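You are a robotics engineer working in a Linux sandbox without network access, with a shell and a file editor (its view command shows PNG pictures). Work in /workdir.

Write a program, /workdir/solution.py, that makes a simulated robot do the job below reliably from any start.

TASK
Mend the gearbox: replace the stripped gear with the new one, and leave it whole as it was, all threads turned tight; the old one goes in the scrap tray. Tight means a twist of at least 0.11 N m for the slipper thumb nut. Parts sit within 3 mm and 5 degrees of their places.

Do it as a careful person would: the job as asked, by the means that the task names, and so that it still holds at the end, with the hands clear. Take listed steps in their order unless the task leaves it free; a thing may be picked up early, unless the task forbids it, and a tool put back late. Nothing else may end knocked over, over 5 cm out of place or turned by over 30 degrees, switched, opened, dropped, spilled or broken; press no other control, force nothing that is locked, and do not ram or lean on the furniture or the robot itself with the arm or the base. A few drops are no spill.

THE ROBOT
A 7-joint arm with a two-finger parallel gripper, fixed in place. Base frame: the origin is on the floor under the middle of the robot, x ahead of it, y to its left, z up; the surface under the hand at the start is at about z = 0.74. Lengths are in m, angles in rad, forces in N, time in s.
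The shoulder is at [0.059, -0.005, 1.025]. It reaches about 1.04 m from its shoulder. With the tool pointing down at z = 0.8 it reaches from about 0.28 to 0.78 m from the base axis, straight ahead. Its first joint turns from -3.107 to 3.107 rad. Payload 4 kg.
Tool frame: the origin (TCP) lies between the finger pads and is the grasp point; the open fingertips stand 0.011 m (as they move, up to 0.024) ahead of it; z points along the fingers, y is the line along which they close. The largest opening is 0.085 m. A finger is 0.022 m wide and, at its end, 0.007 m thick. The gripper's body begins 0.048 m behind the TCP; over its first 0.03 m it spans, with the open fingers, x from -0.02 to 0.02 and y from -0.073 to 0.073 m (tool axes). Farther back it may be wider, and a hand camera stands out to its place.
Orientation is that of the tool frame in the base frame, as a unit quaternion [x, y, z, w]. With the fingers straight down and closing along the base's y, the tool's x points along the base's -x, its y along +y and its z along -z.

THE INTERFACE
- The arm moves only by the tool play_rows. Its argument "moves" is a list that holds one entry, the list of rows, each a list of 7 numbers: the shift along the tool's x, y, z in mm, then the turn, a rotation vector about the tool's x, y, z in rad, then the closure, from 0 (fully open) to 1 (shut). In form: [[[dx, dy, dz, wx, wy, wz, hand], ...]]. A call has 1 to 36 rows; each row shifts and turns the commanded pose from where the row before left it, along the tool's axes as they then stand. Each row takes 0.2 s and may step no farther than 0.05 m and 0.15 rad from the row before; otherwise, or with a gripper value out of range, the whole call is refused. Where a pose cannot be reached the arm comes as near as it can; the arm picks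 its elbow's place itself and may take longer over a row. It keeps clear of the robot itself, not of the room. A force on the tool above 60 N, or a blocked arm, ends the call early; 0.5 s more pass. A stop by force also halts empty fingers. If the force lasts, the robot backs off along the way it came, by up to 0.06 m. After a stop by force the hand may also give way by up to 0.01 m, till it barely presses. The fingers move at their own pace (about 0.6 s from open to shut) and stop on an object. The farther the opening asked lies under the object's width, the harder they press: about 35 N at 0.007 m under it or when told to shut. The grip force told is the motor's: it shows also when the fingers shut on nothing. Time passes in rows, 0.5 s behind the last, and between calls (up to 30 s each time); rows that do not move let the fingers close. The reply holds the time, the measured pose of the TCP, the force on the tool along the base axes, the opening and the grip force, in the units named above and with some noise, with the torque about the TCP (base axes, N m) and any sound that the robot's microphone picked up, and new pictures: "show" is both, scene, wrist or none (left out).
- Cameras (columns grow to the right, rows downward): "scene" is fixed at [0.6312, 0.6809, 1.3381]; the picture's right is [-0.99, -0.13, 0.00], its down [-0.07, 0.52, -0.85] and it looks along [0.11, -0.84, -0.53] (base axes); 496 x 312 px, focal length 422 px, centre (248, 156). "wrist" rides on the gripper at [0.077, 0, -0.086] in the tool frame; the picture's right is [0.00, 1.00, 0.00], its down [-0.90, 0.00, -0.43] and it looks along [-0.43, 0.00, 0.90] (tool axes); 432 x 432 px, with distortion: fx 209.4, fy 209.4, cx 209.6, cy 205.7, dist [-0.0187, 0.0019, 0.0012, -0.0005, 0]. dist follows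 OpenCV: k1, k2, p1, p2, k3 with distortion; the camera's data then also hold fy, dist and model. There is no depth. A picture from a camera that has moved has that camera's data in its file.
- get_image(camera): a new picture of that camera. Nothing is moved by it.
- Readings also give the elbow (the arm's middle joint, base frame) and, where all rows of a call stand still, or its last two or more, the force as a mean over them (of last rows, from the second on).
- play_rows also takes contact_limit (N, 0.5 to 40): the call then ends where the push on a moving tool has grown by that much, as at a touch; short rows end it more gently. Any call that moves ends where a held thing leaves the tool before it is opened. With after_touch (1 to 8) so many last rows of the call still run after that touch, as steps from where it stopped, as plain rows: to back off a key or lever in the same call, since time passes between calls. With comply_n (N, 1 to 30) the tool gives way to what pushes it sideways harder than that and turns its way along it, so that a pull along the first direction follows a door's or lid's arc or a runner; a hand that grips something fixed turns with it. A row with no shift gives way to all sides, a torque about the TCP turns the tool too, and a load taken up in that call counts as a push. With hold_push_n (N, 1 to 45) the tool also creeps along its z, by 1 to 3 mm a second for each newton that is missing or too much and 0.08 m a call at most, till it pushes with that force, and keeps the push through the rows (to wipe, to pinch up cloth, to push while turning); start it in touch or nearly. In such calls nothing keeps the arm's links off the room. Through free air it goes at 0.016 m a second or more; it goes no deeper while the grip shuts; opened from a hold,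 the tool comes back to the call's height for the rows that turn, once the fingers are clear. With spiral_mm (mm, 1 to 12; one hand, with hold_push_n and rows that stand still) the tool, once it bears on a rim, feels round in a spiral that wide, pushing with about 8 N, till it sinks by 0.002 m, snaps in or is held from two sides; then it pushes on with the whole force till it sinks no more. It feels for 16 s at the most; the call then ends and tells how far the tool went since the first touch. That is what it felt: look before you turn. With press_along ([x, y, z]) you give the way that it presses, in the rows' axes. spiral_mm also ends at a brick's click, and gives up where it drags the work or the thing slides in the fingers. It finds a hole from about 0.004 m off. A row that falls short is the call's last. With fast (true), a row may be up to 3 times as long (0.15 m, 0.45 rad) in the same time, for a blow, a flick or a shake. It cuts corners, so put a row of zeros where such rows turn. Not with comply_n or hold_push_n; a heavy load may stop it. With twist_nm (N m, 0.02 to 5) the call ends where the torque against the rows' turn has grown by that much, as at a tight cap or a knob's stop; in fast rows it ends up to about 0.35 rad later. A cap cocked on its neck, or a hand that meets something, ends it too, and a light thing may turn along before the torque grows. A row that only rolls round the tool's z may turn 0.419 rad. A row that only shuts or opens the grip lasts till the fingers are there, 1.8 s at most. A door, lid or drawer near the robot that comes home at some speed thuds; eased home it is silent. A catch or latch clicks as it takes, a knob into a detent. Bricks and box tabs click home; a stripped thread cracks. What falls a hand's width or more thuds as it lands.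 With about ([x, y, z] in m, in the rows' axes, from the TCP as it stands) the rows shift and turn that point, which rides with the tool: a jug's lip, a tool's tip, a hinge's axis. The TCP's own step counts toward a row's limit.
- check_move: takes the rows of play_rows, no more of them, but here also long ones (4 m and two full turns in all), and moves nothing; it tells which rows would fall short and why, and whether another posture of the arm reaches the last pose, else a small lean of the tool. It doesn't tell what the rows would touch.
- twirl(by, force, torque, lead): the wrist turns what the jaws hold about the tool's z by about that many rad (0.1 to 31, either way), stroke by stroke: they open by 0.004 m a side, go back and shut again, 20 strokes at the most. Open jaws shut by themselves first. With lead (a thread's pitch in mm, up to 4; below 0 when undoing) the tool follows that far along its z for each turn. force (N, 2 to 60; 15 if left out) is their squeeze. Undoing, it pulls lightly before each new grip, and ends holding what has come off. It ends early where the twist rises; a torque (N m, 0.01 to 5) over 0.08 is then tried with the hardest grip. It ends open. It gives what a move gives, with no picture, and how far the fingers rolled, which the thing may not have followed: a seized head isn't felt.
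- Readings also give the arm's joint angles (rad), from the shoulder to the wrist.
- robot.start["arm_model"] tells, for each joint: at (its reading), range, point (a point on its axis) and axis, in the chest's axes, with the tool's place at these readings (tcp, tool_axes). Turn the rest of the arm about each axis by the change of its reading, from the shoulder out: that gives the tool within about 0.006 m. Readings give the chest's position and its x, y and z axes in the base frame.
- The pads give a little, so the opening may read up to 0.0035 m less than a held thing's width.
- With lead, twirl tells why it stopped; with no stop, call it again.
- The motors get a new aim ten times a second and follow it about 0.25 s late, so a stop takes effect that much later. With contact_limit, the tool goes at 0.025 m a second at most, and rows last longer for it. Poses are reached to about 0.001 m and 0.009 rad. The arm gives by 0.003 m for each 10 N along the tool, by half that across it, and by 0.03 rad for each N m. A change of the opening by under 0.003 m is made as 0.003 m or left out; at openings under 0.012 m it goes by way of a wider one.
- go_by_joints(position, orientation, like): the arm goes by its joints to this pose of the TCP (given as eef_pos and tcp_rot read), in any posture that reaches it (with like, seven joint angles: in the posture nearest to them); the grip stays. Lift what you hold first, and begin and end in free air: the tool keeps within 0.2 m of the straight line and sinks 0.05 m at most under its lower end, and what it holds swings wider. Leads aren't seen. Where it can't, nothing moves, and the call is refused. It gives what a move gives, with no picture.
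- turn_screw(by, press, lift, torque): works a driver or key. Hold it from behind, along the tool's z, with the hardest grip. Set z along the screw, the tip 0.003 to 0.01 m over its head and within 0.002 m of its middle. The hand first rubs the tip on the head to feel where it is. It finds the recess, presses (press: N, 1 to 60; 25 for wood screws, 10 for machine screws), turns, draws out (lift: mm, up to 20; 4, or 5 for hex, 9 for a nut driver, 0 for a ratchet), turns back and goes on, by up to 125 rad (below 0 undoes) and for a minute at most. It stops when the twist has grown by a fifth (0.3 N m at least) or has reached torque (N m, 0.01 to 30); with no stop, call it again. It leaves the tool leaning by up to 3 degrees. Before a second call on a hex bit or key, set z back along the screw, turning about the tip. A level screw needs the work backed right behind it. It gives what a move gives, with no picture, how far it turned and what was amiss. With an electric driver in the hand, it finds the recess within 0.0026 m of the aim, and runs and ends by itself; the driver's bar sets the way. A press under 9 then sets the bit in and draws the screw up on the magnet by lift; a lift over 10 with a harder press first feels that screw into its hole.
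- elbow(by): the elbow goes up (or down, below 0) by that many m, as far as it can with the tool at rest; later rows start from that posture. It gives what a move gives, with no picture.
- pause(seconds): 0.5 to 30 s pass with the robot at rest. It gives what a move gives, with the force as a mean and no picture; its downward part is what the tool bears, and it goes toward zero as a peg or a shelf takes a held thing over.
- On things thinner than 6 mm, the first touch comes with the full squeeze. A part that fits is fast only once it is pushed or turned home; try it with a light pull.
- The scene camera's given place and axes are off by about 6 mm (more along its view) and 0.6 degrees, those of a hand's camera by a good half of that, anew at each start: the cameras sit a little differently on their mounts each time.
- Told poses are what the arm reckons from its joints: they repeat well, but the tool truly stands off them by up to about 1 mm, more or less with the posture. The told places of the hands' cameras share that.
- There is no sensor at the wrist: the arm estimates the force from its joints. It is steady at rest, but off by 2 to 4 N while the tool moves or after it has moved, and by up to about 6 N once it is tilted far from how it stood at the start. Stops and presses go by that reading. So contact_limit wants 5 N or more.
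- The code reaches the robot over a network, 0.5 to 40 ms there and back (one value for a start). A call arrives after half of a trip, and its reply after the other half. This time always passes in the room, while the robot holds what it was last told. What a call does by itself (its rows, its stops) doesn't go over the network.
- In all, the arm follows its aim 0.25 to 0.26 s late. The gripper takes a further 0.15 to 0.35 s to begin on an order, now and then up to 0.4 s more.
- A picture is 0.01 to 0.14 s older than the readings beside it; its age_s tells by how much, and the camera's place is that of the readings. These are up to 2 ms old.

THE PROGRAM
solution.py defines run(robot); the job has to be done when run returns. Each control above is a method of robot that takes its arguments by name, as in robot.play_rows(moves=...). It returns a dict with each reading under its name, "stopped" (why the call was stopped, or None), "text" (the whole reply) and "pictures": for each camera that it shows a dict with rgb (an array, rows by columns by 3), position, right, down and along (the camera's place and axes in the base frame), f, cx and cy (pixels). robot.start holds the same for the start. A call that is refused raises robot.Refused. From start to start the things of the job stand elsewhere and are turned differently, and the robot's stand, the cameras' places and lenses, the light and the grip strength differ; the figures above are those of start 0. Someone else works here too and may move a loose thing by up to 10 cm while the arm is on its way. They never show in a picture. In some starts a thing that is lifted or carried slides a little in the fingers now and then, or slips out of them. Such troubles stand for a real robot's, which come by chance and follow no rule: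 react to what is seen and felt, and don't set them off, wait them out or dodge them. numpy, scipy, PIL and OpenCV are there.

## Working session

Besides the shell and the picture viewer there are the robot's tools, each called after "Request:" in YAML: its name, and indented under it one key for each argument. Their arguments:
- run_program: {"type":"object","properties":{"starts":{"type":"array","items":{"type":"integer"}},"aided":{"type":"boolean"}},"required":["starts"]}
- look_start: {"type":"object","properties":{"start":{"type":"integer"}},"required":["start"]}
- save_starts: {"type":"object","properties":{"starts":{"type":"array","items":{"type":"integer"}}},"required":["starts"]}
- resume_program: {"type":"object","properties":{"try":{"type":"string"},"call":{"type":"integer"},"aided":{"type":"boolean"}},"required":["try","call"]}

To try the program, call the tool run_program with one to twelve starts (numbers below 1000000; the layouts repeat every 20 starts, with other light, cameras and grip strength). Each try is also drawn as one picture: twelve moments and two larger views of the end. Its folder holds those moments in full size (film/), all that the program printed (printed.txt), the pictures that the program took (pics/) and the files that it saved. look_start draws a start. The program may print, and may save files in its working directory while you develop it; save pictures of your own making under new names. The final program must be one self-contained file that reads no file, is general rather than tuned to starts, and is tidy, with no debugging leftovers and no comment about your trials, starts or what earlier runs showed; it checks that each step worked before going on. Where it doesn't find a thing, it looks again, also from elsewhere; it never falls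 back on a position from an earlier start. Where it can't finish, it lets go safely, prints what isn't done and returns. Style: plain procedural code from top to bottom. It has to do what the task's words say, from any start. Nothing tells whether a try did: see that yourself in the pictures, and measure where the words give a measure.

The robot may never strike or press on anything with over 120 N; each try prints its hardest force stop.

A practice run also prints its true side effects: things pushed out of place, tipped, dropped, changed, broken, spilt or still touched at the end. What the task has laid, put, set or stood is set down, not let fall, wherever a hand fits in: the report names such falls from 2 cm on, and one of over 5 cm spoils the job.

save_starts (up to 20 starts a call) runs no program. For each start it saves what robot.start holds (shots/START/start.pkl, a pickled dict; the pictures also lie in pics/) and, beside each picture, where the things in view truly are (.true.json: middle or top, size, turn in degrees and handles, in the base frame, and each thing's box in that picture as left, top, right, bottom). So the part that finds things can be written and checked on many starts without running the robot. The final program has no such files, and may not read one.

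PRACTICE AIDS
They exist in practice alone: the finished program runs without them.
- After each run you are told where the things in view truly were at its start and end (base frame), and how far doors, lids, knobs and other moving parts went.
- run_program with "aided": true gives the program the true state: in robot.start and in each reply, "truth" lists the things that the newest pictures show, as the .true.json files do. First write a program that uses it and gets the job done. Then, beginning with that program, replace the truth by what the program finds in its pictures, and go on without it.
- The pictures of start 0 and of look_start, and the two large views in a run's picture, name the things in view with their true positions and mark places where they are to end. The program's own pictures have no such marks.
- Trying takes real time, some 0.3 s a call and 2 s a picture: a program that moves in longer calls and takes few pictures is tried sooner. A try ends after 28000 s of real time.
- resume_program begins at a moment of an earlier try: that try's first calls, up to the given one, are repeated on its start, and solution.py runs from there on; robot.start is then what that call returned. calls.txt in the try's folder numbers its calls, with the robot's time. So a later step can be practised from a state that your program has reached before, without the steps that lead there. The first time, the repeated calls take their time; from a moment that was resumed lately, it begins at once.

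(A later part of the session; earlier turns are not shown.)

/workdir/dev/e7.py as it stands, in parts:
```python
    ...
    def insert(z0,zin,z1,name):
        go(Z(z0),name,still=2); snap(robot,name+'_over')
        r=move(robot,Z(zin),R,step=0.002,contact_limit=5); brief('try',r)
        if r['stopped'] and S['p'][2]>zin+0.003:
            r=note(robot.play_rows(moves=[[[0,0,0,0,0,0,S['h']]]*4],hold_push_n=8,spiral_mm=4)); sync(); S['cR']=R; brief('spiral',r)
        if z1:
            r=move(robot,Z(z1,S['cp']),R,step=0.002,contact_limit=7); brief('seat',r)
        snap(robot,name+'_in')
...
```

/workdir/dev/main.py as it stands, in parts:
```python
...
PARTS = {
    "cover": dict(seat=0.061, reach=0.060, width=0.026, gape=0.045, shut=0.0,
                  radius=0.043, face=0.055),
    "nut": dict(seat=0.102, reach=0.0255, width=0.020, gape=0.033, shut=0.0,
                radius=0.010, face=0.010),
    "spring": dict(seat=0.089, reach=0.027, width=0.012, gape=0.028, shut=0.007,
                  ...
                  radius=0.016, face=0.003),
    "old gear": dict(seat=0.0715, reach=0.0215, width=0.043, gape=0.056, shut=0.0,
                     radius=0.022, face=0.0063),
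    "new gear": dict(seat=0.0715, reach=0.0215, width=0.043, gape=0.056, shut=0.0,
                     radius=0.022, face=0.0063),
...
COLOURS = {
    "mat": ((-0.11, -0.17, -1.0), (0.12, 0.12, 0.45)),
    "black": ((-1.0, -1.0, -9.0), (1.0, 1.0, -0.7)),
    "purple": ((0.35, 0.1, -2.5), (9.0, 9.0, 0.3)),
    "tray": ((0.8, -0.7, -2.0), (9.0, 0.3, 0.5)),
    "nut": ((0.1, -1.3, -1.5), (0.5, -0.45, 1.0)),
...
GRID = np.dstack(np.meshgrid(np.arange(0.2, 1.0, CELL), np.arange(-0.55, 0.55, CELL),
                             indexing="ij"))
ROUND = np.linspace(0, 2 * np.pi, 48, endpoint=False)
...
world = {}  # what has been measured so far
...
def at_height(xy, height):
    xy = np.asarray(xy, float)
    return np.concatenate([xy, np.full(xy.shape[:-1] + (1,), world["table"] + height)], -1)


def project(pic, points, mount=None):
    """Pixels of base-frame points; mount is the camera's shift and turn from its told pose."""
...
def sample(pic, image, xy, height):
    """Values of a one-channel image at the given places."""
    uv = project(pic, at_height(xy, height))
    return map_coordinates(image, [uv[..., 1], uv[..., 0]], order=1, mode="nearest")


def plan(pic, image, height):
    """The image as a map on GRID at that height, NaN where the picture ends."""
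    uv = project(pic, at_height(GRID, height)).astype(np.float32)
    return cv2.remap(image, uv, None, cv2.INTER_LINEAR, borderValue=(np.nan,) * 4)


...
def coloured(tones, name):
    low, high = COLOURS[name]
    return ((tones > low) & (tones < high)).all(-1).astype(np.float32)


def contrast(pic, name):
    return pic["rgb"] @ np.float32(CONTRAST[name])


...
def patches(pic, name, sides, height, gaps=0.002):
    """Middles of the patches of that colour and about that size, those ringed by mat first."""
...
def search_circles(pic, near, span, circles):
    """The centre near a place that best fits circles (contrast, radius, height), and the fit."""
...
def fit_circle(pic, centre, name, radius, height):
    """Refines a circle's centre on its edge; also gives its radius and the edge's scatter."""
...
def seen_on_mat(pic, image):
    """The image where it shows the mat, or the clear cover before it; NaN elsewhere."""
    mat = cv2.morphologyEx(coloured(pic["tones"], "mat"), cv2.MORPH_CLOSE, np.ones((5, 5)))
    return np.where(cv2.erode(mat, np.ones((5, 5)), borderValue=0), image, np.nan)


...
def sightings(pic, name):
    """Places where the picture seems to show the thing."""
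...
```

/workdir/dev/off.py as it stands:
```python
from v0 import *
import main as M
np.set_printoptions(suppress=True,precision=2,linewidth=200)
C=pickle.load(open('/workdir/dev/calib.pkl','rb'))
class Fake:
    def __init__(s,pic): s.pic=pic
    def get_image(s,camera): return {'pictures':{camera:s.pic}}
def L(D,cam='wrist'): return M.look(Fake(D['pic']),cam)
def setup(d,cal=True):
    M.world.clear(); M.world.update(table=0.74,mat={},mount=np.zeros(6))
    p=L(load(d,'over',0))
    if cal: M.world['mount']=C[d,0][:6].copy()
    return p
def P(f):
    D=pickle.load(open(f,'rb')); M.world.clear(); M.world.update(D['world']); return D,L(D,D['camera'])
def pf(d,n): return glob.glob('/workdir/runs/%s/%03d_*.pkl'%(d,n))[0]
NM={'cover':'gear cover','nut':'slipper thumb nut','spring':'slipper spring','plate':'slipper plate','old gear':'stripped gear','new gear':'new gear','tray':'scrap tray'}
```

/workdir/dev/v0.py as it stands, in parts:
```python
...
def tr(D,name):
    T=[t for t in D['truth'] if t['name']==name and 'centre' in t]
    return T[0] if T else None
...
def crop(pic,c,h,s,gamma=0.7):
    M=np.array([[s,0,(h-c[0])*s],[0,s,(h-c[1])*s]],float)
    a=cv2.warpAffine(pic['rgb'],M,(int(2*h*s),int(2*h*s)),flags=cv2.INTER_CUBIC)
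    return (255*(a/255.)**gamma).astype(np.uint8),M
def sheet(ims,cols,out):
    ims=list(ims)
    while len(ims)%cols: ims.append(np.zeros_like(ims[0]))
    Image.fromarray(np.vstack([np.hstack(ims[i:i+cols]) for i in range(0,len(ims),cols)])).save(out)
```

View /workdir/m1.png

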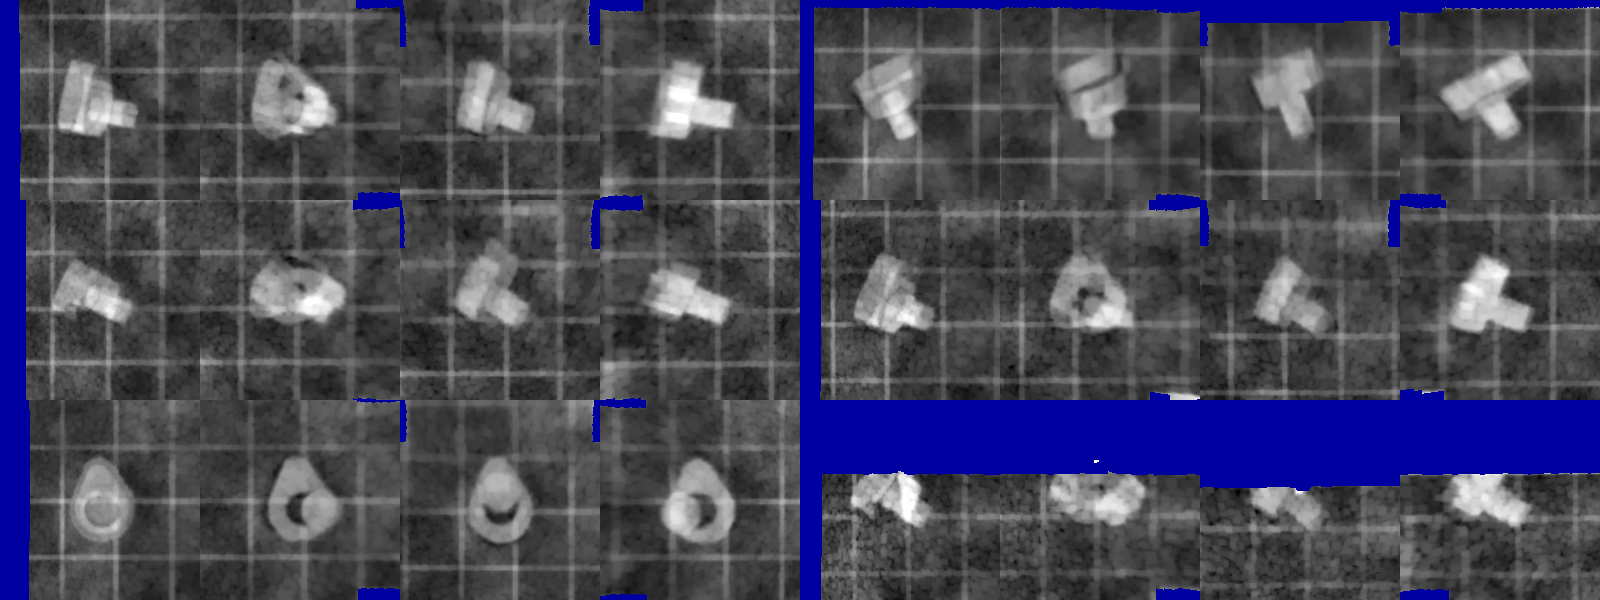

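```bash
cd /workdir; cat > dev/t19.py <<'E'
import sys,time; sys.path.insert(0,'/workdir/dev')
from off import *
from main import *
SHAPES={
 "cover": dict(shape=[(0, .013, .024, .055), (0, .027, 0, .024), (.017, .018, 0, .024), (.0335, .01, 0, .024)], rests=[(0,0)]+[(114, s) for s in (59, 120, 180, 240, 301)]),
 "nut": dict(shape=[(0, .01, 0, .01)], rests=[(0,0),(90, 0)]),
 "spring": dict(shape=[(0, .006, 0, .013)], rests=[(0,0),(90, 0)]),
 "plate": dict(shape=[(0, .016, 0, .003), (0, .008, .003, .011)], rests=[(0,0),(180, 0)]),
}
COLOURS['pad']=((0.2,-0.8,-0.3),(0.5,-0.3,0.6))
def tint(pic):
    grey = cv2.GaussianBlur(pic["tones"] @ np.float32([1, -0.5, 0.07]), (0, 0), 0.8)
    return seen_on_mat(pic, cv2.morphologyEx(grey, cv2.MORPH_OPEN, np.ones((4, 4))))
def likeness(pic,name):
    if name=='cover':
        g=tint(pic); return np.nan_to_num(np.clip((g-np.nanmedian(g))/0.06,0,1),nan=0.3)
    if MODE==0: return np.minimum(np.linalg.norm(pic['tones'][...,:2],axis=-1)/0.4,1)
    return coloured(pic['tones'],name)+(coloured(pic['tones'],'pad') if name=='plate' else 0)
def posed(name,rot):
    rims=np.array([[np.r_[x+r*np.cos(a),r*np.sin(a),z] for z in (z0,z1) for a in ROUND[::2]] for x,r,z0,z1 in SHAPES[name]['shape']])
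    rims=(rims-rims[0].mean(0))@rot.as_matrix().T
    return rims-(0,0,rims[...,2].min())
def resting_pose(pics,name,xy):
    cell=PARTS[name]['radius']/(30 if name=='cover' else 20); N=70; T=45
    st=cell*np.arange(-N,N+1); g=xy+np.dstack(np.meshgrid(st,st))
    level=PARTS[name]['face']/2
    maps=[np.float32(sample(p,likeness(p,name),g,level)) for p in pics]
    res=[]
    for tilt,spin in SHAPES[name]['rests']:
        best=(-1,)
        base=posed(name,Rotation.from_euler('zy',[spin,tilt],degrees=True))
        for b in ROUND:
            rims=base@Rotation.from_euler('z',b).as_matrix().T
            fit=0
            for p,m in zip(pics,maps):
                eye=p['position']-at_height(xy,0)
                flat=eye[:2]+(rims[...,:2]-eye[:2])*(eye[2]-level)/(eye[2]-rims[...,2:])
                t=np.zeros((2*T+1,)*2,np.float32)
                for rim in flat: cv2.fillConvexPoly(t,cv2.convexHull(np.int32((flat[0]*0+rim/cell+T)*16)),1,shift=4)
                fit=fit+cv2.matchTemplate(m,t,cv2.TM_CCOEFF_NORMED)/len(pics)
            _,v,_,loc=cv2.minMaxLoc(fit)
            if v>best[0]: best=(v,tilt,spin,b,xy+cell*(np.array(loc)+T-N),base[0].mean(0)[2])
        res.append(best)
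    return sorted(res,key=lambda r:-r[0])
for name in sys.argv[2].split(','):
  MODE=int(sys.argv[1])
  for d in sorted(glob.glob('/workdir/runs/02[01]_*')):
    fs=sorted(glob.glob(d+'/*view_from_%s.pkl'%name))[:4]
    if not fs: continue
    L_=[P(f) for f in fs]; t=tr(L_[0][0],NM[name]); pics=[p for _,p in L_]
    s=sightings(pics[0],name); c=np.array(t['centre'][:2]); xy=s[0] if s else c
    t0=time.time(); r=resting_pose(pics[int(sys.argv[3]):],name,xy)
    o=[x for x in r if (x[1]==0)!=(r[0][1]==0)][0]
    print(d[-7:],name,'true',t['tilt'],t['yaw'],'| seen',len(s),'tilt',r[0][1],r[0][2],'b %.0f'%np.degrees(r[0][3]),'fit %.3f other %.3f'%(r[0][0],o[0]),'dxy',np.round((r[0][4]-c)*1e3,1),'hg %.4f'%r[0][5],'%.1fs'%(time.time()-t0))
E
python3 dev/t19.py 0 cover,nut,spring,plate 1
```

```text
start60 cover true 114 78.0 | seen 0 tilt 114 180 b 37 fit 0.665 other 0.604 dxy [7.2 4.3] hg 0.0184 0.8s
start61 cover true 114 77.0 | seen 1 tilt 114 180 b 37 fit 0.684 other 0.624 dxy [9.  4.2] hg 0.0184 0.8s
start62 cover true 114 179.0 | seen 1 tilt 114 59 b 75 fit 0.794 other 0.749 dxy [10.3  8.6] hg 0.0186 0.8s
start63 cover true 114 128.0 | seen 1 tilt 114 59 b 30 fit 0.753 other 0.719 dxy [12.4 -0.8] hg 0.0186 0.8s
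start64 cover true 114 -15.0 | seen 1 tilt 0 0 b 97 fit 0.769 other 0.743 dxy [ -4.7 -15.3] hg 0.0395 0.8s
start66 cover true 114 180.0 | seen 1 tilt 114 180 b 68 fit 0.817 other 0.795 dxy [8.  5.2] hg 0.0184 0.8s
start69 cover true 114 -145.0 | seen 0 tilt 114 301 b 322 fit 0.684 other 0.614 dxy [  8.6 -11.5] hg 0.0186 0.8s
start70 cover true 0 -173.0 | seen 1 tilt 0 0 b 180 fit 0.741 other 0.737 dxy [ 6.4 -1.9] hg 0.0395 0.8s
start71 cover true 114 86.0 | seen 1 tilt 114 180 b 52 fit 0.726 other 0.662 dxy [5.3 7.9] hg 0.0184 0.8s
start72 cover true 114 167.0 | seen 1 tilt 114 59 b 60 fit 0.764 other 0.732 dxy [10.7  7.3] hg 0.0186 0.8s
start73 cover true 114 -10.0 | seen 1 tilt 0 0 b 330 fit 0.818 other 0.798 dxy [-8.9 -5.1] hg 0.0395 0.8s
start75 cover true 114 177.0 | seen 1 tilt 0 0 b 202 fit 0.744 other 0.737 dxy [ 5.3 -8.3] hg 0.0395 0.8s
start60 nut true 0 127.0 | seen 1 tilt 0 0 b 7 fit 0.946 other 0.864 dxy [ 1. -1.] hg 0.0050 0.3s
start61 nut true 0 127.0 | seen 1 tilt 0 0 b 7 fit 0.953 other 0.855 dxy [1.4 0.1] hg 0.0050 0.3s
start62 nut true 0 133.0 | seen 1 tilt 0 0 b 7 fit 0.952 other 0.858 dxy [0.5 0.2] hg 0.0050 0.3s
start63 nut true 180 -142.0 | seen 1 tilt 0 0 b 7 fit 0.943 other 0.862 dxy [ 0.  -1.3] hg 0.0050 0.3s
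start64 nut true 180 -81.0 | seen 1 tilt 0 0 b 7 fit 0.943 other 0.867 dxy [-1.  -0.8] hg 0.0050 0.3s
start65 nut true 90 174.0 | seen 1 tilt 90 0 b 82 fit 0.944 other 0.805 dxy [ 0.9 -0.2] hg 0.0100 0.3s
start66 nut true 0 133.0 | seen 1 tilt 0 0 b 0 fit 0.952 other 0.868 dxy [ 0.7 -0.5] hg 0.0050 0.3s
start67 nut true 180 -144.0 | seen 1 tilt 0 0 b 7 fit 0.944 other 0.860 dxy [0.9 0.1] hg 0.0050 0.3s
start69 nut true 180 -146.0 | seen 1 tilt 0 0 b 7 fit 0.940 other 0.860 dxy [0.  0.2] hg 0.0050 0.3s
start70 nut true 180 151.0 | seen 1 tilt 0 0 b 0 fit 0.946 other 0.866 dxy [-0.1  0.1] hg 0.0050 0.3s
start71 nut true 180 -145.0 | seen 1 tilt 0 0 b 0 fit 0.947 other 0.870 dxy [ 0.  -0.3] hg 0.0050 0.3s
start72 nut true 180 -144.0 | seen 1 tilt 0 0 b 0 fit 0.951 other 0.855 dxy [-0.1  0.1] hg 0.0050 0.3s
start73 nut true 180 159.0 | seen 1 tilt 0 0 b 7 fit 0.935 other 0.874 dxy [-0.6  0.1] hg 0.0050 0.3s
start75 nut true 90 174.0 | seen 1 tilt 90 0 b 82 fit 0.932 other 0.785 dxy [-0.5 -0.8] hg 0.0100 0.3s
start60 spring true 90 -164.0 | seen 1 tilt 90 0 b 105 fit 0.909 other 0.874 dxy [ 0.1 -0.3] hg 0.0060 0.3s
start61 spring true 90 12.0 | seen 1 tilt 90 0 b 105 fit 0.909 other 0.871 dxy [0.6 0.5] hg 0.0060 0.3s
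start62 spring true 180 101.0 | seen 1 tilt 0 0 b 7 fit 0.881 other 0.859 dxy [ 0.9 -0.1] hg 0.0065 0.3s
start63 spring true 90 -175.0 | seen 1 tilt 90 0 b 90 fit 0.903 other 0.876 dxy [-1.2 -1. ] hg 0.0060 0.3s
start64 spring true 90 -175.0 | seen 1 tilt 90 0 b 97 fit 0.908 other 0.883 dxy [-0.8 -0.9] hg 0.0060 0.3s
start65 spring true 0 -77.0 | seen 1 tilt 0 0 b 7 fit 0.907 other 0.879 dxy [0.5 0.3] hg 0.0065 0.3s
start66 spring true 90 8.0 | seen 1 tilt 90 0 b 97 fit 0.903 other 0.879 dxy [ 0.9 -0.2] hg 0.0060 0.3s
start67 spring true 90 173.0 | seen 1 tilt 90 0 b 82 fit 0.894 other 0.871 dxy [0.7 0.5] hg 0.0060 0.3s
start69 spring true 90 -172.0 | seen 1 tilt 90 0 b 105 fit 0.899 other 0.873 dxy [0.2 0.1] hg 0.0060 0.3s
start70 spring true 90 11.0 | seen 1 tilt 90 0 b 105 fit 0.907 other 0.882 dxy [ 0.2 -0.5] hg 0.0060 0.3s
start71 spring true 90 12.0 | seen 1 tilt 90 0 b 105 fit 0.898 other 0.878 dxy [-0.3  0.3] hg 0.0060 0.2s
start72 spring true 90 1.0 | seen 1 tilt 90 0 b 90 fit 0.909 other 0.884 dxy [0.  0.1] hg 0.0060 0.3s
start73 spring true 90 -169.0 | seen 2 tilt 90 0 b 105 fit 0.890 other 0.872 dxy [-1.   0.2] hg 0.0060 0.2s
start75 spring true 90 72.0 | seen 1 tilt 90 0 b 158 fit 0.921 other 0.864 dxy [-0.7 -0.3] hg 0.0060 0.3s
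start60 plate true 180 126.0 | seen 0 tilt 180 0 b 7 fit 0.959 other 0.827 dxy [ 0.8 -0.8] hg 0.0095 0.3s
start61 plate true 0 -28.0 | seen 1 tilt 0 0 b 0 fit 0.976 other 0.873 dxy [0.8 0.8] hg 0.0015 0.2s
start62 plate true 0 -76.0 | seen 1 tilt 0 0 b 0 fit 0.971 other 0.886 dxy [0.8 0.5] hg 0.0015 0.3s
start63 plate true 0 -63.0 | seen 1 tilt 0 0 b 0 fit 0.972 other 0.885 dxy [ 0.3 -1.3] hg 0.0015 0.2s
start65 plate true 0 -62.0 | seen 1 tilt 0 0 b 0 fit 0.979 other 0.875 dxy [0.3 0.2] hg 0.0015 0.2s
start66 plate true 180 -164.0 | seen 0 tilt 180 0 b 0 fit 0.958 other 0.821 dxy [0.8 0.8] hg 0.0095 0.2s
start67 plate true 0 -62.0 | seen 1 tilt 0 0 b 0 fit 0.969 other 0.890 dxy [0.4 0.9] hg 0.0015 0.2s
start69 plate true 0 -62.0 | seen 1 tilt 0 0 b 7 fit 0.970 other 0.889 dxy [-0.4  0.1] hg 0.0015 0.3s
start70 plate true 0 -62.0 | seen 1 tilt 0 0 b 7 fit 0.973 other 0.889 dxy [-0.5 -0.5] hg 0.0015 0.3s
start71 plate true 0 -61.0 | seen 1 tilt 0 0 b 0 fit 0.971 other 0.884 dxy [ 0.5 -0.3] hg 0.0015 0.2s
start72 plate true 0 -61.0 | seen 1 tilt 0 0 b 0 fit 0.975 other 0.887 dxy [-0.3 -0.3] hg 0.0015 0.2s
start73 plate true 180 23.0 | seen 0 tilt 180 0 b 0 fit 0.928 other 0.781 dxy [0. 0.] hg 0.0095 0.3s
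start75 plate true 0 -62.0 | seen 1 tilt 0 0 b 0 fit 0.976 other 0.885 dxy [0. 0.] hg 0.0015 0.2s
```

```bash
cd /workdir; cat > dev/t20.py <<'E'
import sys,time; sys.path.insert(0,'/workdir/dev')
from off import *
from main import *
exec(open('/workdir/dev/t19.py').read().split('def likeness')[0].split('from main import *')[1])
exec('def posed'+open('/workdir/dev/t19.py').read().split('def posed')[1].split('def resting_pose')[0])
def likeness(pic,name,mode):
    if name=='cover': return tint(pic)/0.08
    if mode=='chroma': return np.minimum(np.linalg.norm(pic['tones'][...,:2],axis=-1)/0.5,1)
    if mode=='lin':
        c=pic['rgb']/ (pic['rgb'].sum(-1,keepdims=True)+20); c=c-np.median(c[coloured(pic['tones'],'mat')>0],axis=0); return np.linalg.norm(c,axis=-1)/.2
    if mode=='con': return contrast(pic,name)/60
    return coloured(pic['tones'],name)+(coloured(pic['tones'],'pad') if name=='plate' else 0)
def resting_pose(pics,name,xy,mode,sig,div):
    cell=PARTS[name]['radius']/div; N=int(3.2*div); T=int(2.2*div)
    st=cell*np.arange(-N,N+1); g=xy+np.dstack(np.meshgrid(st,st))
    level=PARTS[name]['face']/2
    maps=[np.float32(sample(p,likeness(p,name,mode),g,level)) for p in pics]
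    hp=lambda m: m-cv2.GaussianBlur(m,(0,0),sig)
    maps=[np.where(np.isnan(m),0,hp(np.nan_to_num(m,nan=np.nanmedian(m)))).astype(np.float32) for m in maps]
    res=[]
    for tilt,spin in SHAPES[name]['rests']:
        best=(-1,)
        base=posed(name,Rotation.from_euler('zy',[spin,tilt],degrees=True))
        for b in ROUND:
            rims=base@Rotation.from_euler('z',b).as_matrix().T
            fit=0
            for p,m in zip(pics,maps):
                eye=p['position']-at_height(xy,0)
                flat=eye[:2]+(rims[...,:2]-eye[:2])*(eye[2]-level)/(eye[2]-rims[...,2:])
                t=np.zeros((2*T+1,)*2,np.float32)
                for rim in flat: cv2.fillConvexPoly(t,cv2.convexHull(np.int32((rim/cell+T)*16)),1,shift=4)
                t=hp(t)
                fit=fit+cv2.matchTemplate(m,t,cv2.TM_CCORR)/len(pics)/np.linalg.norm(t)/np.linalg.norm(m)
            _,v,_,loc=cv2.minMaxLoc(fit)
            if v>best[0]: best=(v,tilt,spin,b,xy+cell*(np.array(loc)+T-N),base[0].mean(0)[2])
        res.append(best)
    return sorted(res,key=lambda r:-r[0])
if __name__=='__main__':
 for name in sys.argv[1].split(','):
  for mode in sys.argv[2].split(','):
   for sig in map(float,sys.argv[3].split(',')):
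    out=[]
    for d in sorted(glob.glob('/workdir/runs/02[01]_*')):
        fs=sorted(glob.glob(d+'/*view_from_%s.pkl'%name))[:4]
        if not fs: continue
        L_=[P(f) for f in fs]; t=tr(L_[0][0],NM[name]); pics=[p for _,p in L_]
        s=sightings(pics[0],name); c=np.array(t['centre'][:2]); xy=s[0] if s else c
        r=resting_pose(pics[int(sys.argv[4]):],name,xy,mode,sig,20)
        up=t['tilt']==0 or (t['tilt']==180 and name in('nut','spring'))
        g=[x for x in r if (x[1]==0)==up][0]; o=[x for x in r if (x[1]==0)!=up][0]
        out.append((g[0],g[0]-o[0]))
        if len(sys.argv)>5: print(d[-7:],name,'true',t['tilt'],t['yaw'],t['centre'][2],'| seen',len(s),'tilt',r[0][1],r[0][2],'b %.0f'%np.degrees(r[0][3]),'fit %.3f other %.3f'%(g[0],o[0]),'dxy',np.round((r[0][4]-c)*1e3,1))
    out=np.array(out); print(name,mode,sig,'fit',np.round(np.sort(out[:,0])[[0,1,-1]],2),'margins',np.round(np.sort(out[:,1]),2))
E
python3 dev/t20.py cover x 2,4,8 1; python3 dev/t20.py cover x 4 0 v;  python3 dev/t20.py spring chroma,lin,con,mask 4,8 1
```

```text
cover x 2.0 fit [0.06 0.07 0.16] margins [-0.01  0.01  0.01  0.01  0.01  0.01  0.01  0.01  0.01  0.01  0.04  0.06]
cover x 4.0 fit [0.15 0.16 0.31] margins [0.   0.   0.01 0.01 0.01 0.01 0.02 0.03 0.03 0.03 0.05 0.12]
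cover x 8.0 fit [0.29 0.3  0.45] margins [-0.    0.01  0.01  0.02  0.02  0.03  0.03  0.04  0.04  0.04  0.04  0.12]
start60 cover true 114 78.0 0.769 | seen 0 tilt 114 180 b 52 fit 0.175 other 0.147 dxy [2.1 6.5]
start61 cover true 114 77.0 0.769 | seen 1 tilt 114 180 b 45 fit 0.170 other 0.157 dxy [2.6 6.3]
start62 cover true 114 179.0 0.759 | seen 1 tilt 114 180 b 68 fit 0.209 other 0.165 dxy [8.2 7.2]
start63 cover true 114 128.0 0.759 | seen 1 tilt 114 59 b 22 fit 0.174 other 0.141 dxy [9.5 0.6]
start64 cover true 114 -15.0 0.759 | seen 1 tilt 114 301 b 90 fit 0.149 other 0.145 dxy [-9.  4.]
start66 cover true 114 180.0 0.759 | seen 1 tilt 114 180 b 75 fit 0.244 other 0.199 dxy [5.9 7.3]
start69 cover true 114 -145.0 0.762 | seen 0 tilt 114 301 b 322 fit 0.231 other 0.165 dxy [  6.5 -10.7]
start70 cover true 0 -173.0 0.767 | seen 1 tilt 0 0 b 188 fit 0.181 other 0.178 dxy [7.2 1. ]
start71 cover true 114 86.0 0.769 | seen 1 tilt 114 59 b 52 fit 0.158 other 0.126 dxy [1.8 6.5]
start72 cover true 114 167.0 0.759 | seen 1 tilt 114 180 b 60 fit 0.207 other 0.172 dxy [7.2 8. ]
start73 cover true 114 -10.0 0.759 | seen 1 tilt 114 301 b 90 fit 0.197 other 0.184 dxy [-10.3  11.3]
start75 cover true 114 177.0 0.759 | seen 1 tilt 114 180 b 75 fit 0.178 other 0.159 dxy [3.2 7.5]
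cover x 4.0 fit [0.15 0.16 0.24] margins [0.   0.   0.01 0.01 0.02 0.03 0.03 0.03 0.04 0.04 0.04 0.07]
spring chroma 4.0 fit [0.36 0.38 0.53] margins [0.05 0.1  0.1  0.1  0.1  0.11 0.11 0.11 0.12 0.13 0.13 0.14 0.16 0.31]
spring chroma 8.0 fit [0.59 0.6  0.72] margins [0.07 0.08 0.08 0.09 0.09 0.09 0.09 0.1  0.1  0.1  0.12 0.13 0.14 0.23]
spring lin 4.0 fit [0.18 0.21 0.29] margins [-0.05 -0.05 -0.05 -0.03 -0.03 -0.02 -0.02 -0.01 -0.01 -0.01 -0.01  0.02  0.02  0.03]
spring lin 8.0 fit [0.49 0.49 0.54] margins [-0.04 -0.04 -0.04 -0.02 -0.01 -0.01 -0.01 -0.01 -0.01  0.01  0.04  0.06  0.08  0.15]
spring con 4.0 fit [0.35 0.35 0.47] margins [0.01 0.02 0.02 0.03 0.03 0.03 0.04 0.04 0.04 0.06 0.06 0.09 0.12 0.19]
spring con 8.0 fit [0.55 0.56 0.64] margins [0.02 0.03 0.03 0.03 0.03 0.03 0.04 0.05 0.05 0.05 0.06 0.11 0.13 0.17]
spring mask 4.0 fit [0.32 0.36 0.58] margins [-0.06 -0.06 -0.03 -0.01 -0.01 -0.    0.01  0.02  0.04  0.05  0.06  0.17  0.17  0.32]
spring mask 8.0 fit [0.54 0.59 0.78] margins [-0.05 -0.02 -0.01 -0.01 -0.   -0.    0.01  0.01  0.03  0.04  0.06  0.17  0.2   0.3 ]
```

```bash
cd /workdir; cat > dev/t21.py <<'E'
import sys; sys.path.insert(0,'/workdir/dev')
from t20 import *
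ims=[]
for d in ['021_start62','021_start64','021_start70']:
    fs=sorted(glob.glob('/workdir/runs/%s/*view_from_cover.pkl'%d))
    L_=[P(f) for f in fs]; t=tr(L_[0][0],NM['cover']); pics=[p for _,p in L_]; c=np.array(t['centre'][:2])
    r=resting_pose(pics,'cover',c,'x',4,20)[0]; print(r)
    rims=posed('cover',Rotation.from_euler('zy',[r[2],r[1]],degrees=True))@Rotation.from_euler('z',r[3]).as_matrix().T+at_height(r[4],0)
    for p in pics:
        g=tint(p); g=g-np.nanmedian(g); im=np.dstack([np.clip(np.nan_to_num(g)*1500+60,0,255)]*3).astype(np.uint8)
        a,Mx=crop({'rgb':im},project(p,np.array(t['centre'])),60,3,1); a=np.ascontiguousarray(a)
        for rim in rims: cv2.polylines(a,[cv2.convexHull(np.int32(project(p,rim)@Mx[:,:2].T+Mx[:,2]))],True,(255,255,0))
        ims.append(a)
sheet(ims,4,'/workdir/m1.png')
E
python3 dev/t21.py
```

```text
(0.20056575536727905, 114, 59, np.float64(1.308996938995747), array([ 0.37, -0.17]), np.float64(0.018591753478647385))
(0.14721214771270752, 0, 0, np.float64(1.5707963267948966), array([ 0.5 , -0.25]), np.float64(0.039499999999999987))
(0.18150323629379272, 114, 59, np.float64(3.141592653589793), array([ 0.32, -0.24]), np.float64(0.018591753478647385))
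```

View /workdir/m1.png

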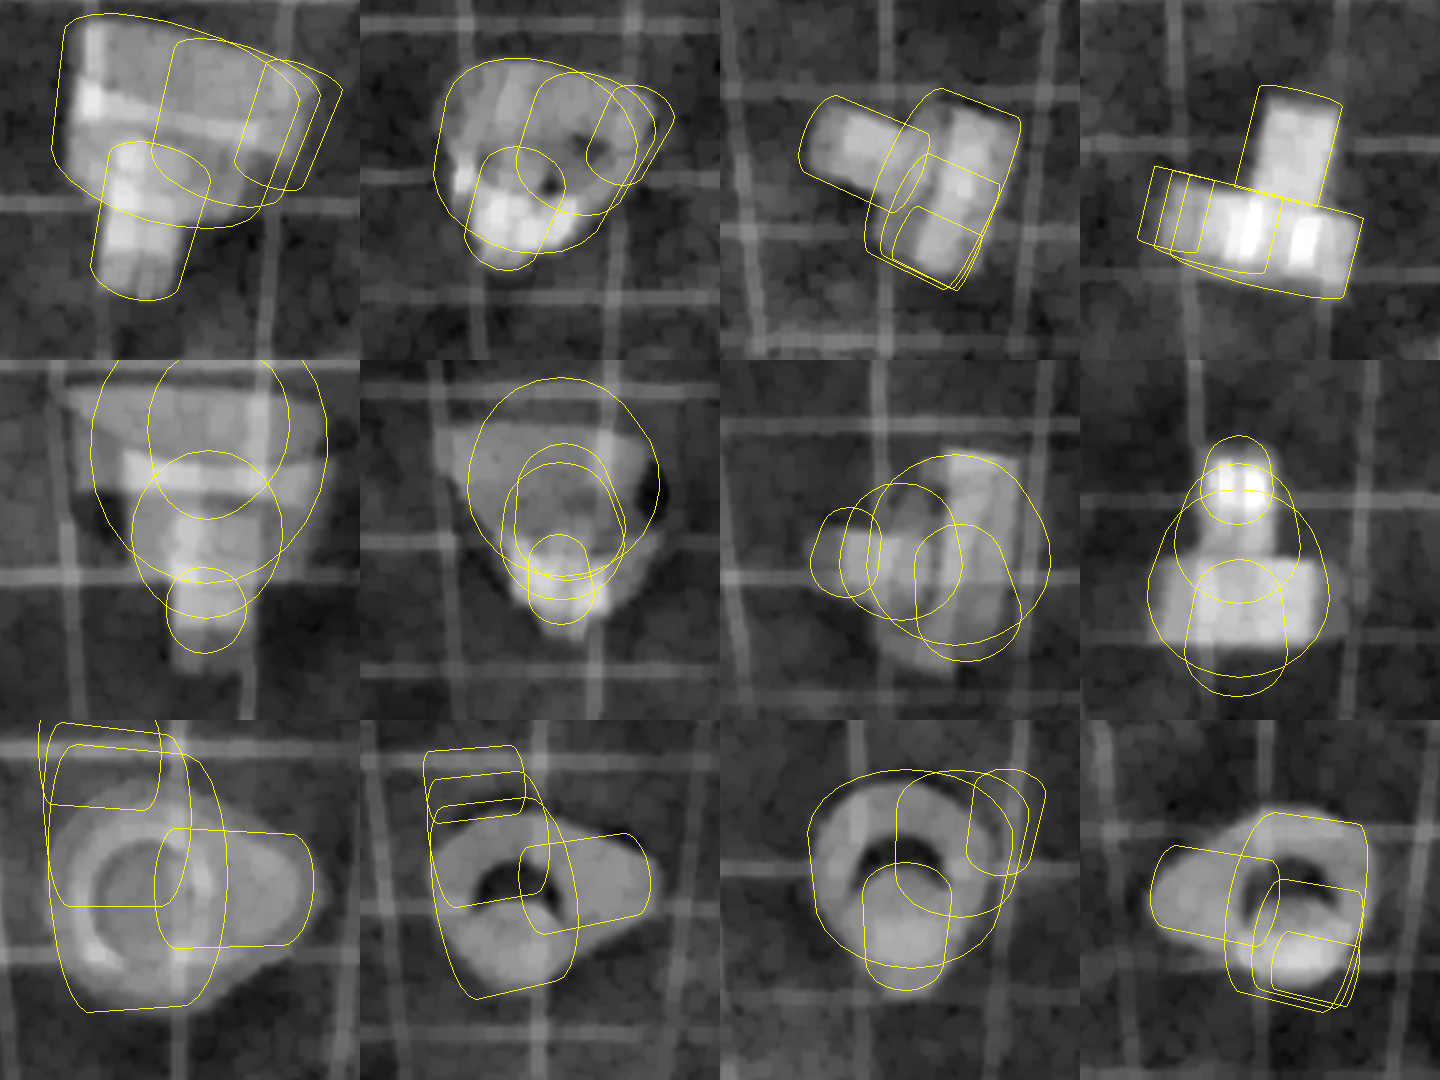

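```bash
cd /workdir; cat > dev/t22.py <<'E'
import sys,time,itertools; sys.path.insert(0,'/workdir/dev')
import t20
from t20 import *
from multiprocessing import Pool
cv2.setNumThreads(1)
DATA=[]
for d in sorted(glob.glob('/workdir/runs/02[01]_*')):
    fs=sorted(glob.glob(d+'/*view_from_cover.pkl'))[:4]
    if fs:
        L_=[P(f) for f in fs]; DATA.append((dict(M.world),tr(L_[0][0],NM['cover']),[p for _,p in L_]))
def fitpose(pics,xy,shrink,thr,soft,score):
    name='cover'; cell=.002; N=50; T=36
    SHAPES['cover']['shape']=[(0, .013-shrink, .022, .055-shrink), (0, .027-shrink, shrink, .024-shrink/2), (.017, .018-shrink, shrink, .024-shrink/2), (.0335, .01-shrink, shrink, .024-shrink/2)]
    st=cell*np.arange(-N,N+1); g=xy+np.dstack(np.meshgrid(st,st)); level=.0275
    maps=[np.float32(sample(p,tint(p),g,level)) for p in pics]
    maps=[np.nan_to_num(np.tanh((m-np.nanmedian(m)-thr)/soft)).astype(np.float32) for m in maps]
    res=[]
    for tilt,spin in SHAPES[name]['rests']:
        best=(-1e9,)
        base=posed(name,Rotation.from_euler('zy',[spin,tilt],degrees=True))+(0,0,shrink)
        for b in ROUND:
            rims=base@Rotation.from_euler('z',b).as_matrix().T
            fit=0; area=0
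            for p,m in zip(pics,maps):
                eye=p['position']-at_height(xy,0)
                flat=eye[:2]+(rims[...,:2]-eye[:2])*(eye[2]-level)/(eye[2]-rims[...,2:])
                t=np.zeros((2*T+1,)*2,np.float32)
                for rim in flat: cv2.fillConvexPoly(t,cv2.convexHull(np.int32((rim/cell+T)*16)),1,shift=4)
                if score=='sum': fit=fit+cv2.matchTemplate(m,t,cv2.TM_CCORR)/len(pics)/600
                elif score=='ncc': fit=fit+cv2.matchTemplate(m,t,cv2.TM_CCOEFF_NORMED)/len(pics)
                else:
                    t=t-cv2.GaussianBlur(t,(0,0),score); fit=fit+cv2.matchTemplate(m,t/np.abs(t).sum(),cv2.TM_CCORR)/len(pics)
            _,v,_,loc=cv2.minMaxLoc(fit)
            if v>best[0]: best=(v,tilt,spin,b,xy+cell*(np.array(loc)+T-N),base[0].mean(0)[2])
        res.append(best)
    return sorted(res,key=lambda r:-r[0])
def ev(a):
    out=[]
    for w,t,pics in DATA:
        M.world.update(w); s=sightings(pics[0],'cover'); c=np.array(t['centre'][:2]); xy=s[0] if s else c
        r=fitpose(pics[1:],xy,*a); up=t['tilt']==0
        g=[x for x in r if (x[1]==0)==up][0]; o=[x for x in r if (x[1]==0)!=up][0]
        out.append((g[0],g[0]-o[0]))
    out=np.array(out); return '%s fit %s margins %s'%(a,np.round(np.sort(out[:,0])[[0,1,2,-1]],2),np.round(out[:,1],2))
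if __name__=='__main__':
    with Pool(4) as p:
        for r in p.map(ev,list(itertools.product((.001,.0025),(.015,.025),(.012,),('sum','ncc',2,4)))): print(r)
E
nproc; python3 dev/t22.py
```

```text
2
(0.001, 0.015, 0.012, 'sum') fit [0.69 0.69 0.73 1.04] margins [0.06 0.09 0.13 0.1  0.02 0.08 0.08 0.03 0.1  0.11 0.06 0.08]
(0.001, 0.015, 0.012, 'ncc') fit [0.55 0.57 0.58 0.71] margins [ 0.06  0.04  0.09  0.06  0.    0.04  0.06 -0.02  0.1   0.05  0.01  0.03]
(0.001, 0.015, 0.012, 2) fit [0.26 0.28 0.33 0.44] margins [0.05 0.08 0.12 0.11 0.04 0.07 0.06 0.05 0.08 0.09 0.07 0.06]
(0.001, 0.015, 0.012, 4) fit [0.36 0.38 0.46 0.59] margins [0.05 0.1  0.12 0.11 0.03 0.07 0.06 0.06 0.08 0.09 0.06 0.07]
(0.001, 0.025, 0.012, 'sum') fit [0.52 0.59 0.6  0.91] margins [ 0.09  0.12  0.12  0.12 -0.01  0.08  0.14  0.06  0.1   0.1   0.06  0.07]
(0.001, 0.025, 0.012, 'ncc') fit [0.56 0.61 0.67 0.8 ] margins [ 0.09  0.06  0.09  0.08 -0.01  0.03  0.1   0.01  0.11  0.05  0.01  0.01]
(0.001, 0.025, 0.012, 2) fit [0.27 0.3  0.32 0.46] margins [ 0.06  0.07  0.1   0.09 -0.    0.07  0.09  0.1   0.06  0.04  0.06  0.04]
(0.001, 0.025, 0.012, 4) fit [0.37 0.42 0.45 0.62] margins [ 0.07  0.09  0.11  0.1  -0.    0.08  0.09  0.09  0.08  0.06  0.06  0.05]
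(0.0025, 0.015, 0.012, 'sum') fit [0.67 0.69 0.72 1.01] margins [ 0.04  0.1   0.13  0.1   0.07  0.09  0.05 -0.01  0.08  0.12  0.1   0.12]
(0.0025, 0.015, 0.012, 'ncc') fit [0.54 0.57 0.59 0.7 ] margins [ 0.05  0.06  0.09  0.08  0.02  0.05  0.05 -0.02  0.09  0.06  0.02  0.03]
(0.0025, 0.015, 0.012, 2) fit [0.26 0.28 0.33 0.43] margins [ 0.05  0.08  0.12  0.1   0.08  0.09  0.04 -0.01  0.03  0.1   0.11  0.12]
(0.0025, 0.015, 0.012, 4) fit [0.37 0.37 0.48 0.59] margins [0.04 0.09 0.14 0.11 0.07 0.09 0.02 0.   0.05 0.1  0.1  0.13]
(0.0025, 0.025, 0.012, 'sum') fit [0.59 0.59 0.59 0.92] margins [0.08 0.12 0.14 0.14 0.05 0.11 0.06 0.01 0.1  0.13 0.1  0.11]
(0.0025, 0.025, 0.012, 'ncc') fit [0.57 0.61 0.7  0.81] margins [0.09 0.07 0.09 0.1  0.02 0.04 0.08 0.01 0.11 0.07 0.03 0.04]
(0.0025, 0.025, 0.012, 2) fit [0.3  0.3  0.37 0.49] margins [0.07 0.09 0.15 0.13 0.04 0.13 0.06 0.01 0.07 0.12 0.12 0.11]
(0.0025, 0.025, 0.012, 4) fit [0.41 0.42 0.52 0.65] margins [0.08 0.11 0.15 0.14 0.04 0.11 0.04 0.03 0.08 0.13 0.11 0.11]
```

```bash
cd /workdir; cat > dev/t23.py <<'E'
import sys; sys.path.insert(0,'/workdir/dev')
from off import *
from main import *
import collections
COLOURS['pad']=((0.2,-0.8,-0.3),(0.5,-0.3,0.6))
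C_=collections.Counter(); n=0
for d in sorted(glob.glob('/workdir/runs/016_*'))[:6]:
    for f in sorted(glob.glob(d+'/0*.pkl'))[10::2]:
        D,p=P(f); n+=1
        for name in ('nut','spring','plate','pad','new gear','old gear','cover'):
            S=patches(p,'pad',[.032]*2,.011) if name=='pad' else sightings(p,name)
            t=tr(D,NM.get(name,'slipper plate'))
            for k,xy in enumerate(S):
                if t and name!='pad' and np.linalg.norm(xy-t['centre'][:2])<.05: continue
                near=[x['name'] for x in D['truth'] if 'centre' in x and np.linalg.norm(xy-x['centre'][:2])<.03]
                off=np.round((xy-world['shaft'])/.03).astype(int)*3
                C_[name,min(k,1),near[0] if near else tuple(off.tolist())]+=1
print(n)
for k,v in sorted(C_.items(),key=str): print(k,v)
E
python3 dev/t23.py
```

```text
111
('new gear', 0, (-18, 3)) 9
('new gear', 0, (18, -15)) 2
('new gear', 0, (3, 3)) 3
('new gear', 0, (6, 6)) 1
('new gear', 1, (12, 12)) 1
('new gear', 1, (18, -15)) 4
('nut', 1, (0, -9)) 2
('nut', 1, (3, -6)) 1
('nut', 1, (6, 3)) 1
('old gear', 0, (0, 6)) 7
('old gear', 0, (12, 18)) 1
('old gear', 0, (18, 15)) 1
('old gear', 0, (21, 21)) 1
('old gear', 0, (3, -18)) 1
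('pad', 0, 'slipper thumb nut') 20
('pad', 0, (-39, 48)) 1
('pad', 0, (0, 6)) 16
('pad', 0, (3, -6)) 3
('pad', 0, (3, 0)) 2
('pad', 0, (9, 0)) 1
('pad', 0, (9, 3)) 1
('pad', 1, (3, -3)) 1
('pad', 1, (3, 0)) 1
('plate', 0, (3, 3)) 2
('plate', 0, (3, 6)) 2
('plate', 0, (6, 9)) 1
('spring', 1, (-3, -3)) 1
('spring', 1, (-3, 3)) 1
('spring', 1, (6, 6)) 2
```

```bash
cd /workdir; cat > dev/t24.py <<'E'
import sys; sys.path.insert(0,'/workdir/dev')
from off import *
from main import *
import collections
R=collections.defaultdict(list)
fs=[(n,sorted(glob.glob(d+'/*view_from_%s.pkl'%n))[:1]) for d in glob.glob('/workdir/runs/02[01]_*') for n in('nut','spring','plate')]
fs=[(n,f[0]) for n,f in fs if f]+[(n,f) for n in('nut','spring','plate') for f in glob.glob('/workdir/runs/01[46]_*/*inspect-view_from_%s.pkl'%n)]
for n,f in fs:
    D,p=P(f); t=tr(D,NM[n])
    if not t: continue
    c=np.array(t['centre'][:2])
    if np.linalg.norm(c-p['position'][:2])>.012: continue
    circle=(n,PARTS[n]['radius'],PARTS[n]['face']); ce,fit=search_circles(p,c,.005,[circle]); _,r,sc=fit_circle(p,ce,*circle)
    R[n,t['tilt'],p['position'][2]>.95].append((fit,r*1e3,sc*1e3))
for k,v in sorted(R.items()): v=np.array(v); print(k,len(v),'fit',v[:,0].min().round(2),v[:,0].max().round(2),'r',v[:,1].min().round(2),v[:,1].max().round(2),'scatter',v[:,2].min().round(2),v[:,2].max().round(2))
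E
python3 dev/t24.py
```

```text
('nut', 0, np.False_) 18 fit 0.98 1.0 r 9.6 9.73 scatter 0.03 0.08
('nut', 0, np.True_) 13 fit 0.92 0.99 r 9.61 9.69 scatter 0.03 0.1
('nut', 90, np.False_) 2 fit 0.59 0.61 r 10.22 10.36 scatter 0.83 1.0
('nut', 180, np.False_) 8 fit 0.98 0.99 r 9.64 9.71 scatter 0.04 0.06
('plate', 0, np.False_) 34 fit 0.94 1.0 r 15.62 15.98 scatter 0.03 0.11
('plate', 180, np.False_) 3 fit -0.24 -0.21 r 15.67 16.07 scatter 0.66 0.82
('spring', 0, np.False_) 25 fit 0.94 0.99 r 6.35 6.47 scatter 0.03 0.07
('spring', 0, np.True_) 9 fit 0.87 0.98 r 6.59 6.69 scatter 0.04 0.07
('spring', 90, np.False_) 12 fit 0.98 0.99 r 6.09 6.59 scatter 0.3 0.58
('spring', 180, np.False_) 1 fit 1.0 1.0 r 6.39 6.39 scatter 0.05 0.05
```

```bash
cd /workdir; cat > dev/t25.py <<'E'
import sys; sys.path.insert(0,'/workdir/dev')
from off import *
from main import *
ims=[]
for d in ['021_start62','021_start73','021_start63','016_start34','014_start28','021_start65']:
    fs=glob.glob('/workdir/runs/%s/*.pkl'%d); a=np.zeros(GRID.shape[:2]+(3,)); n=np.zeros(GRID.shape[:2]+(1,))
    for f in sorted(fs):
        D,p=P(f); m=plan(p,p['rgb'],0); ok=~np.isnan(m[...,:1])&(m.mean(-1,keepdims=True)>45); a+=np.where(ok,np.nan_to_num(m),0); n+=ok
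    im=np.uint8(a/np.maximum(n,1)); im[::67]=255; im[:,33::67]=255
    ims.append(cv2.resize(im[::-1,::-1],None,fx=.7,fy=.7))
sheet(ims,3,'/workdir/m1.png')
E
python3 dev/t25.py
```

```text
(no output)
```

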